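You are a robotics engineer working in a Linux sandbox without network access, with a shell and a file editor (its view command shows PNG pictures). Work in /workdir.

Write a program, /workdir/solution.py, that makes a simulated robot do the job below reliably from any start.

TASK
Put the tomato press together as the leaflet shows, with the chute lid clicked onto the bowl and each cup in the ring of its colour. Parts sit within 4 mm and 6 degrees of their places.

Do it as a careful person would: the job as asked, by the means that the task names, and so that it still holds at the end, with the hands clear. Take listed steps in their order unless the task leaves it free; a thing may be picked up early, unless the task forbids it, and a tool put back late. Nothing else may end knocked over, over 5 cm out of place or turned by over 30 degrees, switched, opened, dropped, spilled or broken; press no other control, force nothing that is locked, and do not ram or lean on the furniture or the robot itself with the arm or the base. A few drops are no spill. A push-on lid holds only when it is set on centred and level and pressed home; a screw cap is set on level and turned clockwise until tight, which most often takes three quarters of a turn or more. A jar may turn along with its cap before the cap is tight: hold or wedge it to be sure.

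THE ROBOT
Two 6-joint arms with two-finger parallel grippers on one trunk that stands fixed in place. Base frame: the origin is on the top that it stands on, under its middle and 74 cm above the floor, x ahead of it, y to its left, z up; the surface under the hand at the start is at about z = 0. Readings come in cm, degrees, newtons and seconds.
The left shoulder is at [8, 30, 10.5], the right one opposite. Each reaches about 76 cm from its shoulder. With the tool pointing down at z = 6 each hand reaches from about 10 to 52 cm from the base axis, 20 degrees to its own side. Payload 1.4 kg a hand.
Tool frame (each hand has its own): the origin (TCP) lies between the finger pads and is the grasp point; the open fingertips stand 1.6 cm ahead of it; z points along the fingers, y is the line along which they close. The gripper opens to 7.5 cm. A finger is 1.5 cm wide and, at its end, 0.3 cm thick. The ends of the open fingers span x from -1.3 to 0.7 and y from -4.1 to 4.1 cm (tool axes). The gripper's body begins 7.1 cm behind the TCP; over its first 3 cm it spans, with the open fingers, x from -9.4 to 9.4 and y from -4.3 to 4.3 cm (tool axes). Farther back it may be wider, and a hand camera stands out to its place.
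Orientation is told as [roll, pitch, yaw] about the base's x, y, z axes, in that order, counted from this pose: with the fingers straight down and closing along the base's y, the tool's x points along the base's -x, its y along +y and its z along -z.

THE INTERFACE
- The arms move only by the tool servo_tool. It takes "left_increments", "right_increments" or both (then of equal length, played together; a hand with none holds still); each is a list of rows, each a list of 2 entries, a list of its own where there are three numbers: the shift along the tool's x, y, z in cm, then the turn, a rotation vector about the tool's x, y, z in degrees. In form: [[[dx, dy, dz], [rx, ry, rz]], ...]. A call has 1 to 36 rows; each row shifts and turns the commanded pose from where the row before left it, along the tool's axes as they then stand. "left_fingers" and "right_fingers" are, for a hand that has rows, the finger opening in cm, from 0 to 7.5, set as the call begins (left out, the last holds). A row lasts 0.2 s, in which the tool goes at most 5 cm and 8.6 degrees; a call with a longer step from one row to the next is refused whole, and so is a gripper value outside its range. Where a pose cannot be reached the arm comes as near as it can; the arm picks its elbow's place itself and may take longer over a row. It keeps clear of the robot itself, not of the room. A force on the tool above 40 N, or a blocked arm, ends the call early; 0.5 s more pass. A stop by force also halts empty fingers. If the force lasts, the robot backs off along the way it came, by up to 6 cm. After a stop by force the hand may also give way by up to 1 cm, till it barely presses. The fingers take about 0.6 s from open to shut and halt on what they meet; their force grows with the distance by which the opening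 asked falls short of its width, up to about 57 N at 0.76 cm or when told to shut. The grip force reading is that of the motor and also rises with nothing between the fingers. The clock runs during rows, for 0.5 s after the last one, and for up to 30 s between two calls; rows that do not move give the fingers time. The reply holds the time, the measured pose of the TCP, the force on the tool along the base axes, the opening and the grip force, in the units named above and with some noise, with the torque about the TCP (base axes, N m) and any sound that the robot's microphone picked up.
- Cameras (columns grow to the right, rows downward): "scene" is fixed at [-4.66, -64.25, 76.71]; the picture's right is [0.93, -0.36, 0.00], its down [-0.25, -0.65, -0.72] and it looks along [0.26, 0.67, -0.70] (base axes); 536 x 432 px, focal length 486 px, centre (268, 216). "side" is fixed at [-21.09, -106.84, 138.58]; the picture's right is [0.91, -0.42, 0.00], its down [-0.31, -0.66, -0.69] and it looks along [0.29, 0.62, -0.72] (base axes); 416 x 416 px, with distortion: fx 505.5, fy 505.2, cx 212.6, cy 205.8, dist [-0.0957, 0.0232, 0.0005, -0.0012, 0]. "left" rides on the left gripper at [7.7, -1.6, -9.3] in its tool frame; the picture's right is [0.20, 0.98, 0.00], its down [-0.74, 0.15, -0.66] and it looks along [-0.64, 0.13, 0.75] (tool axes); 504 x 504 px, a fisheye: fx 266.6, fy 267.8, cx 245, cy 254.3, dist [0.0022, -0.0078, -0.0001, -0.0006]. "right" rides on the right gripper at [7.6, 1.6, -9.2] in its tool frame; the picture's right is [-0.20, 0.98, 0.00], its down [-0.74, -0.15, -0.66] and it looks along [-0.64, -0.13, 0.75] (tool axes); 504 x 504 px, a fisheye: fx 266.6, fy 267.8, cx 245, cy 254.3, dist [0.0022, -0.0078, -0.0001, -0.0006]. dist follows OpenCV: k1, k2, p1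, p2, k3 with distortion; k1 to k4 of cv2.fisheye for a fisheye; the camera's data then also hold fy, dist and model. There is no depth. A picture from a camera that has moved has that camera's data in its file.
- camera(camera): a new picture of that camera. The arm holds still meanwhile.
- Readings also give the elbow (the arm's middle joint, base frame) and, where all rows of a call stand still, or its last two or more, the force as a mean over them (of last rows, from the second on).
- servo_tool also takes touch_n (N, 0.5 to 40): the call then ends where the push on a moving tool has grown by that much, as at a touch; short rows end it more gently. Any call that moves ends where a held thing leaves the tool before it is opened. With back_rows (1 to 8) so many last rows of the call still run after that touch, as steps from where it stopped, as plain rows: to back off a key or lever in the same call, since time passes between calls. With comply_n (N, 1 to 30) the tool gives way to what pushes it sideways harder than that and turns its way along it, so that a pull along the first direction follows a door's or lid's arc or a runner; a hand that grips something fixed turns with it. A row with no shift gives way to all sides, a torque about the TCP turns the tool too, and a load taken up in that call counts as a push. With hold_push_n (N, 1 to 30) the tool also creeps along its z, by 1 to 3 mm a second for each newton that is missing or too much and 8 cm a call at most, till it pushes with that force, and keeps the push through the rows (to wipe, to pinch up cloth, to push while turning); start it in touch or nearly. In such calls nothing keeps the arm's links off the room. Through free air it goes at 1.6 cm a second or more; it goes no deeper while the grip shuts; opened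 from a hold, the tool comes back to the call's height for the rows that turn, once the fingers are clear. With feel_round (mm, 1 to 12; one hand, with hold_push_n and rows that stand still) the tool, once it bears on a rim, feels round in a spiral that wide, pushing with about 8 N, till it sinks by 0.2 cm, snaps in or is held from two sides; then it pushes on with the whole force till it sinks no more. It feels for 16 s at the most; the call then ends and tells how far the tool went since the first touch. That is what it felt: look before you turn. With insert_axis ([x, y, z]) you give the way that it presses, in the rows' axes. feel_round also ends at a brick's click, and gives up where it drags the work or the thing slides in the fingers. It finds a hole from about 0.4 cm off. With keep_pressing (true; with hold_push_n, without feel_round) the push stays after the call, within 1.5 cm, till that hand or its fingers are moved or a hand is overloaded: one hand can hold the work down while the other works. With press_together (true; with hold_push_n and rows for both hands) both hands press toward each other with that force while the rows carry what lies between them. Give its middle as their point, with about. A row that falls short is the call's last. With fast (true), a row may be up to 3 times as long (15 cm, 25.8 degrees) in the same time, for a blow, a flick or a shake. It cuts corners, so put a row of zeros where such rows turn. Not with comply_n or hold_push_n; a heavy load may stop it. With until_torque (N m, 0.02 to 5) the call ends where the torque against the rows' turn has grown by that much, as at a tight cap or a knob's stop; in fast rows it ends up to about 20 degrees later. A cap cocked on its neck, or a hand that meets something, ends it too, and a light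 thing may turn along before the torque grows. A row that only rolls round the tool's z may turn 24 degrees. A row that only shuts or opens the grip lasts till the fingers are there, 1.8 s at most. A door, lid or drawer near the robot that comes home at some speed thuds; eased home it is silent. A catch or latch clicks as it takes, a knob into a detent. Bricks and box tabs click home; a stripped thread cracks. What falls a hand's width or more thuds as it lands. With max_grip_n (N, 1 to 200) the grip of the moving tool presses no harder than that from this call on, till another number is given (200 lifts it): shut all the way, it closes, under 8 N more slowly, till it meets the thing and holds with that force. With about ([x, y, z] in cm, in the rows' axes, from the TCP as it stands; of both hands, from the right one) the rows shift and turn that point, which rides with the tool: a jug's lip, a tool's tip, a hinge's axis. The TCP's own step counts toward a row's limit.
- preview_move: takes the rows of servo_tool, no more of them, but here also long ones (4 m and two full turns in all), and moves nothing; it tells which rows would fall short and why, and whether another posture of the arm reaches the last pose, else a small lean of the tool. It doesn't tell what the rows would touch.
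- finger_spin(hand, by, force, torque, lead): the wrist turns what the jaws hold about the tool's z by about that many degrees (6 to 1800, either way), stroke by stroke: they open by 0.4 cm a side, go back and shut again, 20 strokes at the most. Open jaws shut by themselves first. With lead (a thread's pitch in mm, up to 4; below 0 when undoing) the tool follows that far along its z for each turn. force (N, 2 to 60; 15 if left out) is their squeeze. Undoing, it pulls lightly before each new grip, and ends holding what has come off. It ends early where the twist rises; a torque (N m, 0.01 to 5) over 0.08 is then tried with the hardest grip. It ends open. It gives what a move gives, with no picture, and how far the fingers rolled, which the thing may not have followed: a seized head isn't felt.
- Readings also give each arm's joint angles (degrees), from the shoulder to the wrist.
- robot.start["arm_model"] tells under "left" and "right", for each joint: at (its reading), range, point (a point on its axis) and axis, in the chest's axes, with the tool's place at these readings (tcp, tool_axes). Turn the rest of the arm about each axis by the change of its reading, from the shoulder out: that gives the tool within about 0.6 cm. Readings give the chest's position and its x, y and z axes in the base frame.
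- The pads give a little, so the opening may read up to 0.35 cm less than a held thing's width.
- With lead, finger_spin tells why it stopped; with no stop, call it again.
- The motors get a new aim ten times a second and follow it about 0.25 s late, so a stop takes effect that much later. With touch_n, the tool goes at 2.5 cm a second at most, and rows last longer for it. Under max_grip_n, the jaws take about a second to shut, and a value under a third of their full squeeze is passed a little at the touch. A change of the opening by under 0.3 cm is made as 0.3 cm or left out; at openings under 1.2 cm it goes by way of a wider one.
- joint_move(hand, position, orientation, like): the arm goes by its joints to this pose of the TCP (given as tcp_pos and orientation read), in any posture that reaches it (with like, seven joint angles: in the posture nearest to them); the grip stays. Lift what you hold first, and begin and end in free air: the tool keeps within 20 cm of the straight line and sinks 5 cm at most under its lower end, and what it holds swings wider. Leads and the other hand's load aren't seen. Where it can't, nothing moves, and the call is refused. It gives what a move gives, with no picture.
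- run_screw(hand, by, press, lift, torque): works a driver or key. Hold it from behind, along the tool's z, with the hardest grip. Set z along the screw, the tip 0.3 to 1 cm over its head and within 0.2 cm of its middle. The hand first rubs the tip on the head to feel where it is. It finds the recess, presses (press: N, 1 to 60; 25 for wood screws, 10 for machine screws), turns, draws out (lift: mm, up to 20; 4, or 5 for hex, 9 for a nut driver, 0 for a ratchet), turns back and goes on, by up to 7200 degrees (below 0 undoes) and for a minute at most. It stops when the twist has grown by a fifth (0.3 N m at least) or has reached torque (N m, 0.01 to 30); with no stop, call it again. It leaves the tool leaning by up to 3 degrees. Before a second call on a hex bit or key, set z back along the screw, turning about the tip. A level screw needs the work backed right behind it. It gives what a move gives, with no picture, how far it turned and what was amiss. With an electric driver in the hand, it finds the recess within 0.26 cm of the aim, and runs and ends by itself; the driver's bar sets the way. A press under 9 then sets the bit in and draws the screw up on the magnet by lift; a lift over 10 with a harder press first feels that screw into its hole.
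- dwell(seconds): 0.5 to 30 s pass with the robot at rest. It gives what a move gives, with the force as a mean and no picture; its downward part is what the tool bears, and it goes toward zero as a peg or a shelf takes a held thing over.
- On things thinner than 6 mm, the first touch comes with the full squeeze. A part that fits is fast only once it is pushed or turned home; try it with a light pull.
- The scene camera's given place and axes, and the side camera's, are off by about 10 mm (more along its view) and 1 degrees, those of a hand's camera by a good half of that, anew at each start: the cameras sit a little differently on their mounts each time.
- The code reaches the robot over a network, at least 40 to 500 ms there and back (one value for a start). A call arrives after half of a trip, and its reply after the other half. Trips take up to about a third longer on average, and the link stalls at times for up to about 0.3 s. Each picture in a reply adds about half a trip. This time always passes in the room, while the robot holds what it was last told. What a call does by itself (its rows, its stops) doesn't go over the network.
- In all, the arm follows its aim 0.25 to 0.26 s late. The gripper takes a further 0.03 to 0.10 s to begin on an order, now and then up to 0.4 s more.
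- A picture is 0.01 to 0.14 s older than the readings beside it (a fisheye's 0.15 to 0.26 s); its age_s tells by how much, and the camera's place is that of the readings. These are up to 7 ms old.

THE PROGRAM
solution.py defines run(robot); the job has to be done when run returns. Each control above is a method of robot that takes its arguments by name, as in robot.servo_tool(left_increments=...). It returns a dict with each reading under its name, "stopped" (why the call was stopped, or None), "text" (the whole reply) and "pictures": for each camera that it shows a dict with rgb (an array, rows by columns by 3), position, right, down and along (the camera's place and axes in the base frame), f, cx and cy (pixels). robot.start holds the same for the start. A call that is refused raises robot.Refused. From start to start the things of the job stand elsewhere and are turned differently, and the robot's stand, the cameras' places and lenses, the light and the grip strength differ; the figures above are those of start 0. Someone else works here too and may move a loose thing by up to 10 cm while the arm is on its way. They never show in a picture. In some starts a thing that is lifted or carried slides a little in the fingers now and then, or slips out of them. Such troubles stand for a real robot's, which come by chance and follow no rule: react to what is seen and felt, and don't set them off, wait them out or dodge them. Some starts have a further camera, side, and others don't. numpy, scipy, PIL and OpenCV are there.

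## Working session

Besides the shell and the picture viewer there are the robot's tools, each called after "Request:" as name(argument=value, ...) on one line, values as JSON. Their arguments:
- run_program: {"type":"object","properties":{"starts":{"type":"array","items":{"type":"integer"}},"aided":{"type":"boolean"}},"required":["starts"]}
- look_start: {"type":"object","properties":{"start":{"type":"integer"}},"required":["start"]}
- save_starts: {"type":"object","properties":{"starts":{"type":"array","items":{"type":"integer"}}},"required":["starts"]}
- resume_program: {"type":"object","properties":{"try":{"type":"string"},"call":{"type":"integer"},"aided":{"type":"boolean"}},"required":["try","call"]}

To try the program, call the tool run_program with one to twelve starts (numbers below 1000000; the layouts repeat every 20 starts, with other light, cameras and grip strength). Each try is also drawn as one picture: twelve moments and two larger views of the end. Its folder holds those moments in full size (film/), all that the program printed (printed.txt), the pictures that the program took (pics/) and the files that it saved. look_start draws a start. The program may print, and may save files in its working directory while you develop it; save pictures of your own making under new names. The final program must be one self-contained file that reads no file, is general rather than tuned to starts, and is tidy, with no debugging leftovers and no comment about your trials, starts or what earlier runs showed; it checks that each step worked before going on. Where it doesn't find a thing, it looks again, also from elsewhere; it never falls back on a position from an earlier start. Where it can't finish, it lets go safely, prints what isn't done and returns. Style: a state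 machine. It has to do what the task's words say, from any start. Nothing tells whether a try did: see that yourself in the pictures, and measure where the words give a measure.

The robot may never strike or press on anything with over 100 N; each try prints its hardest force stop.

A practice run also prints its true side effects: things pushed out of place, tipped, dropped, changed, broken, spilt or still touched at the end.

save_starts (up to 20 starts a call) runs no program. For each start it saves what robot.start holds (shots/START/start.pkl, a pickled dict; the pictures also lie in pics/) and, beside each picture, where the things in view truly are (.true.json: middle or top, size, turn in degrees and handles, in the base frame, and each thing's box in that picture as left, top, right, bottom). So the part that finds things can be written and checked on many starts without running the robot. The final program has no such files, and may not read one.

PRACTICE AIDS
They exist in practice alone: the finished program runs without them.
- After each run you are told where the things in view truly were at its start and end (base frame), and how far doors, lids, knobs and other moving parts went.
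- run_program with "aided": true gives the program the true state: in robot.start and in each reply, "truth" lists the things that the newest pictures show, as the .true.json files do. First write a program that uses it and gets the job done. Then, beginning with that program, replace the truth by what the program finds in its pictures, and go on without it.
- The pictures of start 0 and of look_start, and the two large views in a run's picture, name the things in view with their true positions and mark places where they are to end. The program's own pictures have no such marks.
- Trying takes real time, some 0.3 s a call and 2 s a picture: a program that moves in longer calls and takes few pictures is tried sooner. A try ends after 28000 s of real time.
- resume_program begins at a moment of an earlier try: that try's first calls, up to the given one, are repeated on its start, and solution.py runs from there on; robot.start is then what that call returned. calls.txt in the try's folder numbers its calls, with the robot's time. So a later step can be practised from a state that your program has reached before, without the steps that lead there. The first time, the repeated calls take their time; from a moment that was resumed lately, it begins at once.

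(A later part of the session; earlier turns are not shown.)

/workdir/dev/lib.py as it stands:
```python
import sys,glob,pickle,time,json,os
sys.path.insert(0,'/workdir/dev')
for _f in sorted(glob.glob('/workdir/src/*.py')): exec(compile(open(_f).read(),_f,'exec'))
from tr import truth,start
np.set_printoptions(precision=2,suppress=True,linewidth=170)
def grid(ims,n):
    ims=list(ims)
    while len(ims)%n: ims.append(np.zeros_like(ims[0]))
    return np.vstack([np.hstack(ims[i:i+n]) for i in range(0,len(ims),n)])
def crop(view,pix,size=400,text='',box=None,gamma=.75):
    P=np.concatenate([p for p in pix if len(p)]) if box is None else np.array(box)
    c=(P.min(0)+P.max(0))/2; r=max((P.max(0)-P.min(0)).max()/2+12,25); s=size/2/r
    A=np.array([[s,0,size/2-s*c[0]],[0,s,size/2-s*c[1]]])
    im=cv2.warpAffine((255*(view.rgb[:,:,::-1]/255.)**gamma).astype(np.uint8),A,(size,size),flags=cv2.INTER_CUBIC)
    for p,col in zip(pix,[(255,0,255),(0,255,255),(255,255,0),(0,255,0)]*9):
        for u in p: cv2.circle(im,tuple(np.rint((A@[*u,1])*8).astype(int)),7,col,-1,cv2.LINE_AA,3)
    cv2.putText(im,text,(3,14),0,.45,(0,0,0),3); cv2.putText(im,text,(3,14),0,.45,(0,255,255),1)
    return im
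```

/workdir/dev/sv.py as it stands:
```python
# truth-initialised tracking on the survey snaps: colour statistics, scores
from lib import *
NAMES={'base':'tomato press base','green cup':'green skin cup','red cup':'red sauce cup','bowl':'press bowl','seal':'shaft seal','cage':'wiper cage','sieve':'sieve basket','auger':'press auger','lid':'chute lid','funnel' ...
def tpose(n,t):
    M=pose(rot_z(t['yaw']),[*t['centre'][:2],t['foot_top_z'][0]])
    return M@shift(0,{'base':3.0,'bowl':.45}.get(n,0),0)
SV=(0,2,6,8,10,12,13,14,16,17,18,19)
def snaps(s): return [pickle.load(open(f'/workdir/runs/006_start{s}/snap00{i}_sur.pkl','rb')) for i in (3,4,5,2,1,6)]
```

```bash
cd /workdir; ls -la . src dev; wc -l src/*.py; cat dev/harness.py; cat solution.py; cat dev/cfg.json
```

```text
.:
total 40
drwxr-xr-x  9 agent agent 4096 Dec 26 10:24 .
drwxr-xr-x 22 root  root  4096 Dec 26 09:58 ..
drwxr-xr-x  3 agent agent 4096 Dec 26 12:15 dev
drwxr-xr-x  2 agent agent 4096 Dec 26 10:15 out
drwxr-xr-x  2 agent agent 4096 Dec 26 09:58 pics
drwxr-xr-x 25 agent agent 4096 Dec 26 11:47 runs
drwxr-xr-x 22 agent agent 4096 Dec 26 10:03 shots
-rw-r--r--  1 agent agent  124 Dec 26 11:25 solution.py
drwxr-xr-x  2 agent agent 4096 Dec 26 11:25 src
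drwxr-xr-x  3 agent agent 4096 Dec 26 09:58 start0

dev:
total 1740
drwxr-xr-x 3 agent agent    4096 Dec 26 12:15 .
drwxr-xr-x 9 agent agent    4096 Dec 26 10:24 ..
drwxr-xr-x 2 agent agent    4096 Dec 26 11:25 __pycache__
-rw-r--r-- 1 agent agent    4075 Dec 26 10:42 bundle.py
-rw-r--r-- 1 agent agent    1451 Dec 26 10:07 cam.py
-rw-r--r-- 1 agent agent       3 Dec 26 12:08 cfg.json
-rw-r--r-- 1 agent agent 1486497 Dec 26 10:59 col.pkl
-rw-r--r-- 1 agent agent   15813 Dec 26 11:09 det0.pkl
-rw-r--r-- 1 agent agent   16031 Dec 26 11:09 det13.pkl
-rw-r--r-- 1 agent agent    2459 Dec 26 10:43 dims.pkl
-rw-r--r-- 1 agent agent     368 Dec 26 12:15 ed.py
-rw-r--r-- 1 agent agent    7173 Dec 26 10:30 fing.pkl
-rw-r--r-- 1 agent agent    3664 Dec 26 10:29 fing.py
-rw-r--r-- 1 agent agent    8106 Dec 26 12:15 harness.py
-rw-r--r-- 1 agent agent    2594 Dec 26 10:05 kin.py
-rw-r--r-- 1 agent agent     897 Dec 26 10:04 kin0.py
-rw-r--r-- 1 agent agent    1096 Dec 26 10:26 lib.py
-rw-r--r-- 1 agent agent     874 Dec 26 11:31 lk.py
-rw-r--r-- 1 agent agent     489 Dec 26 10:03 mont.py
-rw-r--r-- 1 agent agent     529 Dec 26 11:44 off.py
-rw-r--r-- 1 agent agent    4010 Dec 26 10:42 pm.py
-rw-r--r-- 1 agent agent    1042 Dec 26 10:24 prof.py
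-rw-r--r-- 1 agent agent    4831 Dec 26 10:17 rob.py
-rw-r--r-- 1 agent agent     741 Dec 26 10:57 sv.py
-rw-r--r-- 1 agent agent     736 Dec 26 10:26 t1.py
-rw-r--r-- 1 agent agent    2090 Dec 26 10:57 t10.py
-rw-r--r-- 1 agent agent     871 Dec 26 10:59 t11.py
-rw-r--r-- 1 agent agent    1765 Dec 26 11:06 t12.py
-rw-r--r-- 1 agent agent    1640 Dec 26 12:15 t13.py
-rw-r--r-- 1 agent agent     571 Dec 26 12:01 t14.py
-rw-r--r-- 1 agent agent    1258 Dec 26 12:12 t15.py
-rw-r--r-- 1 agent agent     684 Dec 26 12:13 t16.py
-rw-r--r-- 1 agent agent     516 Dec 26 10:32 t2.py
-rw-r--r-- 1 agent agent     541 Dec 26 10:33 t3.py
-rw-r--r-- 1 agent agent     553 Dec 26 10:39 t4.py
-rw-r--r-- 1 agent agent    2342 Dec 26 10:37 t5.py
-rw-r--r-- 1 agent agent     318 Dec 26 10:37 t6.py
-rw-r--r-- 1 agent agent    1922 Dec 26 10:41 t7.py
-rw-r--r-- 1 agent agent     325 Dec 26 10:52 t8.py
-rw-r--r-- 1 agent agent     511 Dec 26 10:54 t9.py
-rw-r--r-- 1 agent agent     799 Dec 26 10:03 tr.py
-rw-r--r-- 1 agent agent   74458 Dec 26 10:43 views.pkl
-rw-r--r-- 1 agent agent    1830 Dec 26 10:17 x1.py
-rw-r--r-- 1 agent agent     997 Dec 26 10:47 x2.py
-rw-r--r-- 1 agent agent    2300 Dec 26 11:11 x3.py
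-rw-r--r-- 1 agent agent    1838 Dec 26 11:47 x4.py

src:
total 116
drwxr-xr-x 2 agent agent  4096 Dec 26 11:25 .
drwxr-xr-x 9 agent agent  4096 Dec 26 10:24 ..
-rw-r--r-- 1 agent agent  1936 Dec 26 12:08 a_geom.py
-rw-r--r-- 1 agent agent 11392 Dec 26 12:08 b_shapes.py
-rw-r--r-- 1 agent agent 10184 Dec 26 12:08 c_vision.py
-rw-r--r-- 1 agent agent  3899 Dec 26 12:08 d_parts.py
-rw-r--r-- 1 agent agent  4422 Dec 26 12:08 e_kin.py
-rw-r--r-- 1 agent agent  6789 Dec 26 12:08 f_belief.py
-rw-r--r-- 1 agent agent 12880 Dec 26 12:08 g_scene.py
-rw-r--r-- 1 agent agent  6959 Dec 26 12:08 h_arm.py
-rw-r--r-- 1 agent agent 13509 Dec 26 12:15 i_plan.py
-rw-r--r-- 1 agent agent 18447 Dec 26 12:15 j_job.py
   96 src/a_geom.py
  242 src/b_shapes.py
  208 src/c_vision.py
   84 src/d_parts.py
   98 src/e_kin.py
  153 src/f_belief.py
  239 src/g_scene.py
  142 src/h_arm.py
  254 src/i_plan.py
  400 src/j_job.py
 1916 total
# dev harness: logs, overlays, state dumps, resume
import sys; sys.path.insert(0,'/workdir/dev')
for _f in ('/workdir/dev/lib.py',): exec(open(_f).read())
from sv import NAMES,tpose
import builtins,traceback
cv2.setNumThreads(1)
CFG=json.load(open('/workdir/dev/cfg.json'))
TM={}; LOG=open('log.txt','w'); TILES=[]; ST={'calls':0,'looks':0,'state':'','truth':{},'reply':None}
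def log(*a): builtins.print(*a,file=LOG,flush=True)
def print(*a,**k):
    builtins.print(*a,**k)
    if not k: log('!!',*a)
def f2(v): return ' '.join(f'{x:.2f}' for x in np.ravel(v))
class Proxy:
    def __init__(s,r): s._r=r; s.start=r.start; s.Refused=r.Refused
    def __getattr__(s,k):
        f=getattr(s._r,k)
        def g(**kw):
            ST['calls']+=1; t0=time.time(); r=f(**kw); TM[k]=TM.get(k,0)+time.time()-t0; TM['n'+k]=TM.get('n'+k,0)+1; TM['rows']=TM.get('rows',0)+sum(len(v) for a,v in kw.items() if 'incre' in a)
            if k!='camera': ST['reply']=r
            if r.get('truth'):
                T=r['truth']; T=T['things'] if isinstance(T,dict) else T
                ST['truth']={**{n:t for n,t in ST['truth'].items() if 'base' in n},**{t['name']:t for t in T}}
            odd=[l for l in r['text'].split('\n') if l and not l.startswith(('left_','right_','t:','chest','head','left joints allow','right joints allow','truth','taken'))]
            if odd and k!='camera': log('    ##',k,{a:b for a,b in kw.items() if 'incre' not in a and a not in('like','position','orientation')},' | '.join(odd)[:400])
            return r
        return g
def wrapm(cls,name,after):
    f=getattr(cls,name)
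    def g(s,*a,**k):
        r=f(s,*a,**k); after(s,r,*a,**k); return r
    g.__name__=name; setattr(cls,name,g)
def after_follow(s,r,postures,free=True,push=0,**k):
    e=(forward(s.side,s.q)-forward(s.side,postures[-1]))[:3,3]; R=ST['reply']
    log(f'    move#{ST["calls"]} {s.name[0]} n{len(postures)} err {f2(e)} dq {np.abs(s.q-postures[-1]).max():.1f} F {R[s.name+"_force"]} w {s.width}'+('' if free else f' push {push}'))
    builtins.print(json.dumps(dict(c=ST['calls'],arm=s.name,free=free,push=push,n=len(postures),causes=ST.pop('causes',None),short=(postures[-1]-s.q).tolist(),lag=(inverse(s.side,s.aim)-s.q).tolist(),est=s.lag.tolist(),q=s.q.tolist(),held=ST.get('held'),at=list(s.weight_at),F=R[s.name+'_force'],T=R[s.name+'_ft_torque'])),file=LAGS,flush=True)
wrapm(Arm,'follow',after_follow)
wrapm(Arm,'learn_lag',lambda s,r,causes,*a: ST.update(causes=causes.tolist())); LAGS=open('lags.jsonl','w')
wrapm(Scene,'put',lambda s,r,t,h,*a: ST.update(held=t.name if isinstance(h,Arm) else None if ST.get('held')==t.name else ST.get('held')))
wrapm(Arm,'set_fingers',lambda s,r,*a,**k: log(f'    fingers {a[0]:.2f} -> {s.width} {ST["reply"][s.name+"_grasp_force"]}'))
_accept=Scene.accept; FITS=[]
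def accept(s,arm,view,thing,f,floor):
    M=inv(arm.camera)@thing.world; r=_accept(s,arm,view,thing,f,floor)
    if r is not None: FITS.append((thing,r,f,gap(M,f.pose),s.blockers(arm,thing)))
    return r
Scene.accept=accept
wrapm(Scene,'find',lambda s,r,arm,view,thing,*a: ST['state']!='survey' and log('    find',thing.name,r,f2(thing.world[:3,3]) if r else ''))
def after_look(j,r,watched=None,*a,**k):
    ST['looks']+=1; arm=j.arm
    log(f'  look{ST["looks"]}#{ST["calls"]} {arm.name[0]}',r,'; '.join(f"{t.name} {f.score:.2f}/{f.count:.0f} d{np.linalg.norm(g[:3]):.2f} a{np.linalg.norm(g[3:5]):.1f}"+('' if ok else ' MISS') for t,ok,f,g,b in FITS))
    if j.todo and j.plan and j.part.pose is not None:
        O=j.off_seat(j.step); off=f'off seat {f2(O[:3,3])} tilt {tilt_of(O):.1f} yaw {heading(O[:,0]):.1f}'
        if j.holding: log('     inhand',f2(gap(inv(j.plan.grip),j.part.pose)),'|',off)
        elif j.part.holder is not None: log('     '+off)
        T=ST['truth']; n=NAMES[j.part.name]
        if n in T and NAMES['base'] in T:
            t=T[n]; B=tpose('base',T[NAMES['base']]); E=inv(j.scene.base.world)@j.part.world; log('     truth',f2(apply(inv(B),t['centre'])),t['foot_top_z'],'tilt',t['tilt'],'yaw',round(wrap(t['yaw']-T[NAMES['base']]['yaw']),1),'| est',f2(apply(E,[0,-.45*(j.part.name=='bowl'),t['size'][2]/2])),f'yaw {heading(E[:,0]):.0f}')
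    im=np.ascontiguousarray(cv2.resize((255*(j.view.rgb[:,:,::-1]/255.)**.75).astype(np.uint8),None,fx=2,fy=2,interpolation=cv2.INTER_CUBIC))
    for t,ok,f,g,b in FITS:
        for u in Outline(j.view,t.solids,f.pose,b,300).pixels: cv2.circle(im,tuple(np.rint((2*u+.5)*8).astype(int)),8,((255,0,255) if t is watched else (0,255,255)) if ok else (0,0,255),-1,cv2.LINE_AA,3)
    cv2.putText(im,f'{ST["looks"]} {j.step.part if j.todo else ""} {ST["state"]}',(5,25),0,.8,(0,255,255),2)
    cv2.imwrite(f'look{ST["looks"]:03d}.jpg',im,[1,85]); FITS.clear()
wrapm(Job,'look',after_look)
def dump(j):
    b=j.scene.belief; nm=lambda h:None if h is None else h.name
    return dict(cov=b.cov,rows={m.name:r for m,r in b.rows.items()},calls=ST['calls'],looks=ST['looks'],red=j.scene.red_side,
        steps={k:[(s.part,s.seat,s.period) if s.aside else s.part for s in getattr(j,k)] for k in('todo','done')},
        arms={n:{k:v for k,v in vars(a).items() if k not in('robot','belief')} for n,a in j.arms.items()},arm=j.arm.name,
        things={n:(t.pose,nm(t.holder),t.turn_proof,[s.frame for s in t.solids]) for n,t in j.scene.things.items()},
        job={k:v for k,v in vars(j).items() if k not in('robot','scene','arms','arm','view','plan','todo','done','undone')},view=j.view and j.view.lens,
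        plan=j.plan and {**vars(j.plan),'arm':j.plan.arm.name,'hold':vars(j.plan.hold)},state=ST['state'])
def load(j,d):
    b=j.scene.belief; M={**j.arms,**j.scene.things,None:None}
    b.cov=d['cov']; b.rows={M[n]:r for n,r in d['rows'].items()}; ST['calls']=d['calls']; ST['looks']=d['looks']; j.scene.red_side=d['red']
    for n,a in d['arms'].items(): vars(j.arms[n]).update(a)
    for n,(p,h,tp,fr) in d['things'].items():
        t=M[n]; t.pose,t.holder,t.turn_proof=p,M[h],tp
        if n=='seal': t.solids=[copy.copy(t.shape[0])]; t.solids[0].frame=fr[0]
    S={s.part:s for s in leaflet_steps(math.copysign(1,d['red']))}
    for k,v in d['steps'].items(): setattr(j,k,[S[s] if isinstance(s,str) else S[s[0]].set_aside(j.scene.base,j.scene.base.world@s[1],s[2]) for s in v])
    vars(j).update(d['job']); j.arm=M[d['arm']]
    if d['view'] is not None: j.view=View({**d['view'],'rgb':cv2.imdecode(d['view']['rgb'],1) if d['view']['rgb'].ndim<3 else d['view']['rgb']})
    if d['plan']: j.plan=Plan(**{**d['plan'],'arm':M[d['plan']['arm']],'hold':Hold(**d['plan']['hold'])})
_src=open('/workdir/src/j_job.py').read(); import re
STATES=sorted(set(re.findall(r'def (\w+)\(self\):',_src[_src.index('# The states'):])))
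def wraps(n):
    f=getattr(Job,n)
    def g(j):
        ST['state']=n; d=dump(j)
        if d['view'] is not None: d['view']={**d['view'],'rgb':cv2.imencode('.jpg',j.view.rgb,[1,97 if n in('seek','lost') else 30])[1]}
        pickle.dump(d,open(f'state{ST["calls"]:03d}_{n}.pkl','wb'))
        log(f'{n} #{ST["calls"]}',(j.step.part+' aside'*j.step.aside) if j.todo else '',f'{time.time()-T0:.0f}s')
        if n=='choose' and j.todo and j.step.part==CFG.get('until'): return None
        r=f(j)
        if n=='survey': FITS.clear(); log('  missing',[t.name for t in j.scene.things.values() if t.pose is None],'red',round(j.scene.red_side))
        if n in('choose','reach','carry') and j.plan: p=j.plan; log(f'  plan {p.arm.name} tilt {tilt_of(p.grip@pose(TOOL_DOWN)):.0f} drop {p.drop} cost {p.cost:.1f}')
        return r
    g.__name__=n; setattr(Job,n,g)
for _n in STATES: wraps(_n)
T0=time.time()
if CFG.get('extra'): exec(open(CFG['extra']).read())
def run(robot):
    global T0; T0=time.time()
    r=Proxy(robot)
    try:
        if CFG.get('resume'):
            d=pickle.load(open(CFG['resume'],'rb')); r.start=start(0); j=Job(r); load(j,d); j.run(getattr(j,d['state']))
        else:
            j=Job(r); j.run(j.survey)
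    except Exception: log('!! CRASH',traceback.format_exc()); raise
    log('end',f'{time.time()-T0:.0f}s',{k:round(v) for k,v in TM.items()},'cpu',round(time.process_time()))
import os
os.environ['OMP_NUM_THREADS']=os.environ['OPENBLAS_NUM_THREADS']='1'
exec(open('/workdir/dev/harness.py').read())
{}
```

```bash
cd /workdir; cat src/j_job.py
```

```text
# ---------------------------------------------------------------- the job, as a state machine

LOOKOUTS = [(name, tucked(swing)) for name, swing in
            (("left", 15), ("right", 15), ("left", 60), ("right", 60), ("right", -35), ("left", -35))]
LOOKOUTS += [(name, np.array([swing, -2.0, 80, 84, 90, 0])) for name in SIDES for swing in (-20, 15, 50)]
IN_HAND = sigmas(0.15, 0.15, 0.15, 2, 2, 2)
SLID = sigmas(0.5, 0.5, 0.6, 7, 7, 7)
NUDGED = sigmas(1.2, 1.2, 0.05, 0.1, 0.1, 8)
SET_DOWN = sigmas(0.15, 0.15, 0.3, 1.5, 1.5, 2)
JOSTLED = sigmas(0.04, 0.04, 0.01, 0.1, 0.1, 0.3)
MOVED_AT_MOST = 14
LIGHT_PUSH = 3
CLICK_PUSHES = (12, 17, 22, 27, 32)
PATIENCE = 14


class Job:
    """Each state is a method that returns the next one."""

    def __init__(self, robot):
        self.robot, belief = robot, Belief()
        self.scene = Scene(belief)
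        self.arms = {name: Arm(robot, name, belief) for name in SIDES}
        self.arm, self.view, self.plan = self.arms["right"], None, None
        self.todo, self.done, self.undone = leaflet_steps(1), [], []
        self.shunned, self.setbacks = [], 0

    def run(self, state):
        while state is not None:
            try:
                state = state()
            except Stopped as why:
                state = self.setback(f"the arm was stopped: {why}", self.recover)

    # What the states share

    @property
    def step(self):
        return self.todo[0]

    @property
    def part(self):
        return self.scene.things[self.step.part]

    @property
    def hold(self):
        return self.plan.hold

    @property
    def holding(self):
        return bool(self.todo) and self.part.holder is self.arm

    def setback(self, what, state):
        """Goes on with that state, unless this step has gone wrong too often."""
        print(f"{self.step.part if self.todo else 'at the end'}: {what}")
        self.setbacks += 1
        if self.setbacks > PATIENCE + 4:
            return self.report
        return self.give_up if self.setbacks == PATIENCE else state

    def other(self, arm):
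        return next(other for other in self.arms.values() if other is not arm)

    def parked(self, arm):
        """The arm waits swung outward, and the more so where the things show that the table goes on."""
        edge = max(apply(t.world, t.points)[:, 1].dot(arm.side).max() for t in self.scene.known())
        return tucked(-80 if edge > 51 else -35)

    def room(self, arm):
        """What the arm has to keep clear of once the other one is parked."""
        return Room(self.scene, arm, self.other(arm), self.parked(self.other(arm)))

    def take_arm(self, arm):
        """Parks the other arm, and works on with this one."""
        self.arm = self.other(arm)
        if np.abs(self.arm.q - self.parked(self.arm)).max() > 3:
            self.go(self.parked(self.arm))
        self.arm = arm

    def go(self, posture, opening=None):
        arm, other = self.arm, self.other(self.arm)
        room, width = Room(self.scene, arm, other, other.q), max(arm.width, opening or 0)
        way = room.route(posture, width, 2.0) or room.route(posture, width, 1.0)
        if way is None:
            raise Stopped("there is no clear way")
        arm.travel(way, fingers=opening)

    def look(self, watched=None, doubt=None, reach=28):
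        """Takes a picture and follows the things near the hand in it; tells whether the watched one is there."""
        scene, arm = self.scene, self.arm
        self.view, missed = arm.look(), []
        seen = None if watched is None else scene.follow(arm, self.view, watched, doubt)
        for thing in scene.known():
            near = norm((thing.world - arm.world)[:3, 3]) < reach and (thing.name not in TRAYS or reach > 50)
            if near and thing is not watched and scene.follow(arm, self.view, thing) is False:
                missed.append(thing)
        for thing in missed:
            if thing.holder is None and thing.name not in TRAYS:
                scene.find(arm, self.view, thing, MOVED_AT_MOST)
        return seen

    def look_better(self, thing, doubt):
        """Looks at a thing from that posture close by which shows most of it."""
        arm, here, room = self.arm, self.arm.q, self.room(self.arm)
        postures, shown = np.array(room.detours(here, (-6, -3, 0, 5))), []
        postures = postures[room.gaps(postures, arm.width).min(1) > 1.5]
        for arm.q in postures:
            M, blockers = inv(arm.camera) @ thing.world, self.scene.blockers(arm, thing)
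            shown.append(Outline(self.view, thing.solids, M, blockers).weight.sum())
        arm.q = here
        if shown:
            self.go(postures[np.argmax(shown)])
        return self.look(thing, doubt)

    def over_seat(self, height, x=0.0, y=0.0, turn=0.0):
        """The tool's pose that holds the part upright at this height over its seat."""
        over = pose(rot_z(self.plan.turn + turn), (x, y, height))
        return seat_of(self.scene, self.step) @ over @ inv(self.part.pose)

    def off_seat(self, step):
        """The pose of a step's part in the axes of its seat."""
        return inv(seat_of(self.scene, step)) @ self.scene.things[step.part].world

    def height(self):
        return self.off_seat(self.step)[2, 3]

    def seated(self, step):
        off = self.off_seat(step)
        turn = abs(wrap(heading(off[:, 0]) * 360 / step.period)) * step.period / 360
        return norm(off[:2, 3]) < 0.4 and abs(off[2, 3]) < 0.45 and tilt_of(off) < 5 and (turn < 5.5 or step.play > 10)

    def clicked(self):
        return "snap" in self.arm.heard or "click" in self.arm.heard

    def still_held(self):
        """Takes a picture; tells whether it and the fingers' opening show the part in the hand."""
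        seen = self.look(self.part, SLID)
        slid = norm((self.part.pose @ self.plan.grip)[:3, 3])
        if self.hold.shut:
            return seen is not False and slid < 1.2
        return 0.3 * self.hold.width < self.arm.width < self.hold.width + 0.8

    # The states

    def survey(self):
        """Both hands rise, and look over the table until every thing is found."""
        for arm in self.arms.values():
            self.scene.fit_fingers(arm, View(self.robot.start["pictures"][arm.name]))
            tool, across = forward(arm.side, arm.q), rot_z(-arm.side * arm.q[0])[:, 1]
            lifted = pose(rot(-15 * across) @ tool[:3, :3], tool[:3, 3] + 7 * UP)
            arm.travel([inverse(arm.side, lifted), tucked(arm.q[0])])
            arm.align_aim(tucked(15))
        things = list(self.scene.things.values())
        for k, (name, posture) in enumerate(LOOKOUTS):
            if all(thing.pose is not None for thing in things if thing.name not in TRAYS or k < 4):
                break
            self.arm = self.arms[name]
            if self.other(self.arm).q[0] > 30 or self.other(self.arm).q[1] > -20:
                self.other(self.arm).travel([tucked(15)])
            self.arm.travel([posture])
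            self.view = self.arm.look()
            self.scene.fit_fingers(self.arm, self.view)
            for thing in self.scene.known():
                self.scene.follow(self.arm, self.view, thing)
            for thing in things:
                if thing.pose is None:
                    self.scene.find(self.arm, self.view, thing)
        if self.scene.base.pose is None:
            print("The base of the press was not found.")
            return self.give_up
        self.todo = leaflet_steps(math.copysign(1, self.scene.red_side))
        return self.choose

    def seek(self):
        """The part isn't where it was thought to be: looks for it from here, then from above."""
        part, scene = self.part, self.scene
        if part.pose is not None:
            if scene.find(self.arm, self.view, part, MOVED_AT_MOST):
                return self.choose
            self.go(tucked(self.arm.q[0]))
            part.pose = part.holder = None
            self.look(reach=60)
            if scene.find(self.arm, self.view, part):
                return self.choose
        for name, posture in sorted(LOOKOUTS, key=lambda lookout: lookout[0] != self.arm.name):
            self.take_arm(self.arms[name])
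            self.go(posture)
            self.look(reach=60)
            if scene.find(self.arm, self.view, part):
                return self.choose
        print(f"The {part.name} was not found.")
        return self.give_up

    def choose(self):
        """Picks the arm and the grip for the next step."""
        if not self.todo:
            return self.finish
        if self.part.pose is None:
            return self.seek
        self.plan = self.cheapest(self.step)
        if self.plan is None:
            return self.setback("no grip takes it from where it is to its seat", self.relay)
        self.take_arm(self.plan.arm)
        return self.reach

    def cheapest(self, step):
        """The best plan of either arm, among those for which there is a way to the part."""
        plans = [best_plan(self.room(arm), step, self.shunned) for arm in self.arms.values()]
        for plan in sorted((plan for plan in plans if plan), key=lambda plan: plan.cost):
            goal = plan.arm.posture_for(plan.before(self.part, STAND_OFF))
            if self.room(plan.arm).route(goal, plan.hold.width + plan.hold.gape, 1.0):
                return plan
        return None

    def relay(self):
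        """Finds a place on a tray by way of which the part can get to its seat."""
        part, best = self.part, (np.inf, None)
        if self.step.aside:
            self.todo.pop(0)
        stands = part.pose, part.holder
        for place in free_places(self.scene, part, 5):
            aside = self.step.set_aside(self.scene.base, place, self.step.period)
            part.pose, part.holder = place, None
            second = self.cheapest(self.step)
            part.pose, part.holder = stands
            first = second and self.cheapest(aside)
            if first and first.cost + second.cost < best[0]:
                best = first.cost + second.cost, aside
        if best[1] is None:
            return self.give_up
        self.todo.insert(0, best[1])
        return self.choose

    def reach(self):
        """Goes to the part, and sees from close by whether the grip still suits it."""
        arm, part = self.arm, self.part
        self.go(arm.posture_for(self.plan.before(part, STAND_OFF)), self.hold.width + self.hold.gape)
        seen = self.look(part, NUDGED if part.holder is None else SLID)
        if seen is None:
            seen = self.look_better(part, SLID)
        if not seen:
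            return self.setback("it isn't where it was", self.seek)
        step = dataclasses.replace(self.step, holds=[self.hold])
        self.plan = best_plan(self.room(arm), step, self.shunned, arm.world)
        if self.plan is None:
            return self.setback("this hand can't take it as it stands", self.choose)
        way = gap(arm.world, self.plan.before(part, STAND_OFF))
        if norm(way[:3]) > 2.5 or norm(way[3:]) > 15:
            self.go(arm.posture_for(self.plan.before(part, STAND_OFF)))
        return self.grasp

    def grasp(self):
        """Lowers the fingers over the part, shuts them and lifts it."""
        step, arm, part, plan, hold = self.step, self.arm, self.part, self.plan, self.hold
        arm.glide(plan.before(part, 1.2), speed=1)
        if self.look(part, NUDGED if part.holder is None else SLID) is False:
            return self.setback("it isn't where it was", self.seek)
        arm.settle(plan.before(part, 0.6), np.zeros(3), 0.15)
        arm.glide(part.world @ plan.grip, free=False)
        if norm((arm.world - part.world @ plan.grip)[:3, 3]) > 0.9:
            arm.glide(plan.before(part, STAND_OFF), free=False)
            self.shunned.append(plan.grip)
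            return self.setback("the fingers met it", self.reach)
        arm.settle(part.world @ plan.grip, np.zeros(3), 0.12, tries=2)
        arm.set_fingers(hold.shut)
        nested = part.holder is not None
        self.scene.put(part, arm, part.world, IN_HAND)
        if hold.shut:
            part.squash(part.pose[1, :3], 1 - hold.shut / hold.width)
        arm.weight, arm.weight_at = step.weight, apply(part.pose, UP * part.height / 2)
        arm.glide(raised(arm.world, max(hover_height(self.scene, step) - self.height(), 2) if nested else 2),
                  free=not nested)
        return self.carry if self.still_held() else self.lost

    def carry(self):
        """Takes the part to over its seat."""
        self.plan = plan_as_held(self.room(self.arm), self.step, self.plan) or self.plan
        planned = self.part.pose
        self.go(self.arm.posture_for(self.over_seat(hover_height(self.scene, self.step))))
        if not self.still_held():
            return self.lost
        slid = gap(planned, self.part.pose)
        if norm(slid[:3]) > 0.8 or norm(slid[3:]) > 8:
            return self.setback("it slid in the fingers", self.carry)
        return self.enter

    def enter(self):
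        """Brings the part to just over its narrow fit, looks once more, and centres it."""
        step, arm, foot = self.step, self.arm, self.part.pose[:3, 3]
        if self.height() > step.entry + 3.5:
            arm.settle(self.over_seat(hover_height(self.scene, step) - 1), foot, 0.3)
        arm.glide(self.over_seat(step.entry + 0.8), speed=0.8)
        if not self.still_held():
            return self.lost
        arm.settle(self.over_seat(step.entry + 0.5), foot, 0.08)
        arm.heard = ""
        return self.lower

    def lower(self):
        """Lowers the part with a light push, first into its narrow fit and then down to its seat."""
        step, drop = self.step, self.plan.drop
        for goal in sorted({max(step.entry - 1.2, drop), drop}, reverse=True):
            for push in (0, LIGHT_PUSH):
                if self.height() > goal + (0.25 if push else 0.1):
                    self.arm.glide(self.over_seat(goal), speed=0.4, free=False, push=push)
            if self.height() > goal + 0.5:
                return self.feel
        return self.press if step.clicks else self.release

    def feel(self):
        """The part bears on a rim: under a light push it is led round and turned until it sinks."""
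        height = self.height()
        for k, share in enumerate((0, 0.25, -0.25, 0.5, -0.5, 0.75, -0.75, 1, -1)[:9 if self.step.play else 5]):
            radius, turn = 0.1 + (0.025 if self.step.play else 0.06) * k, share * self.step.play
            self.arm.glide(*(self.over_seat(height - 0.3, radius * math.cos(a), radius * math.sin(a), turn)
                             for a in np.linspace(0, 2 * np.pi, 8)), free=False, push=LIGHT_PUSH)
            if self.height() < height - 0.3:
                self.plan.turn += turn
                return self.lower
        self.arm.glide(self.over_seat(max(self.step.entry, height) + 1), free=False)
        return self.setback("it doesn't go onto its seat", self.enter)

    def press(self):
        """Pushes straight down, harder each time, until the part clicks."""
        arm, tool = self.arm, self.over_seat(0)
        for push in CLICK_PUSHES:
            if not self.clicked():
                arm.glide(tool, free=False, push=push)
        arm.glide(arm.world, free=False)
        if self.clicked():
            return self.release
        arm.glide(self.over_seat(self.step.entry + 1), free=False)
        return self.setback("it didn't click", self.enter)

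    def release(self):
        """Opens the fingers and draws them off the part."""
        step, arm, part = self.step, self.arm, self.part
        away, turn = part.world[:3, :3] @ self.plan.away, heading(self.off_seat(step)[:, 0])
        arm.set_fingers(self.hold.width + 0.8)
        arm.weight = 0
        self.scene.put(part, None if step.aside else self.scene.base,
                       seat_of(self.scene, step) @ pose(rot_z(turn)), SET_DOWN)
        self.scene.doubt(self.scene.things[step.host], JOSTLED)
        off = shift(*away * (self.hold.depth + 0.5)) @ arm.world
        arm.glide(off, raised(off, max(hover_height(self.scene, step) - self.hold.depth - 3, 1)), speed=0.8, free=False)
        return self.check

    def check(self):
        """Sees whether the part sits on its seat."""
        if not (self.look(self.part, SLID) or self.look_better(self.part, SLID)):
            return self.setback("it isn't to be seen on its seat", self.seek)
        if not self.step.aside:
            if not self.seated(self.step):
                self.shunned.append(self.plan.grip)
                return self.setback("it doesn't sit right", self.choose)
            self.done.append(self.step)
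            self.setbacks = 0
        self.todo.pop(0)
        self.shunned = []
        return self.choose

    def lost(self):
        """The part is not in the fingers."""
        part, self.arm.weight = self.part, 0
        x, y = part.world[:2, 3]
        self.scene.put(part, None, pose(rot_z(heading(part.world[:, 0])), (x, y, part.stands_at)), STANDING)
        self.arm.set_fingers(self.hold.width + self.hold.gape)
        self.look()
        return self.setback("it isn't in the fingers", self.seek)

    def recover(self):
        """After a stop the hand rises a little, looks, and takes the step up again."""
        self.arm.glide(raised(self.arm.world, 1.5), free=False)
        if self.holding:
            return self.carry if self.still_held() else self.lost
        self.look()
        return self.choose

    def give_up(self):
        """Leaves the rest undone; a part that is held is set down first."""
        places = free_places(self.scene, self.part, 8) if self.holding else []
        last = [self.step.set_aside(self.scene.base, place) for place in places]
        self.undone += [step for step in self.todo if not step.aside]
        self.todo = [step for step in last if plan_as_held(self.room(self.arm), step, self.plan)][:1]
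        return self.carry if self.todo else self.finish

    def finish(self):
        """Both hands go clear."""
        self.take_arm(self.arm)
        self.go(tucked(self.arm.q[0]))
        return self.report

    def report(self):
        left = [step.part for step in self.undone + self.todo if not step.aside]
        print("Not put in place: " + ", ".join(left) + "." if left else "The press is put together.")


def run(robot):
    job = Job(robot)
    job.run(job.survey)
```

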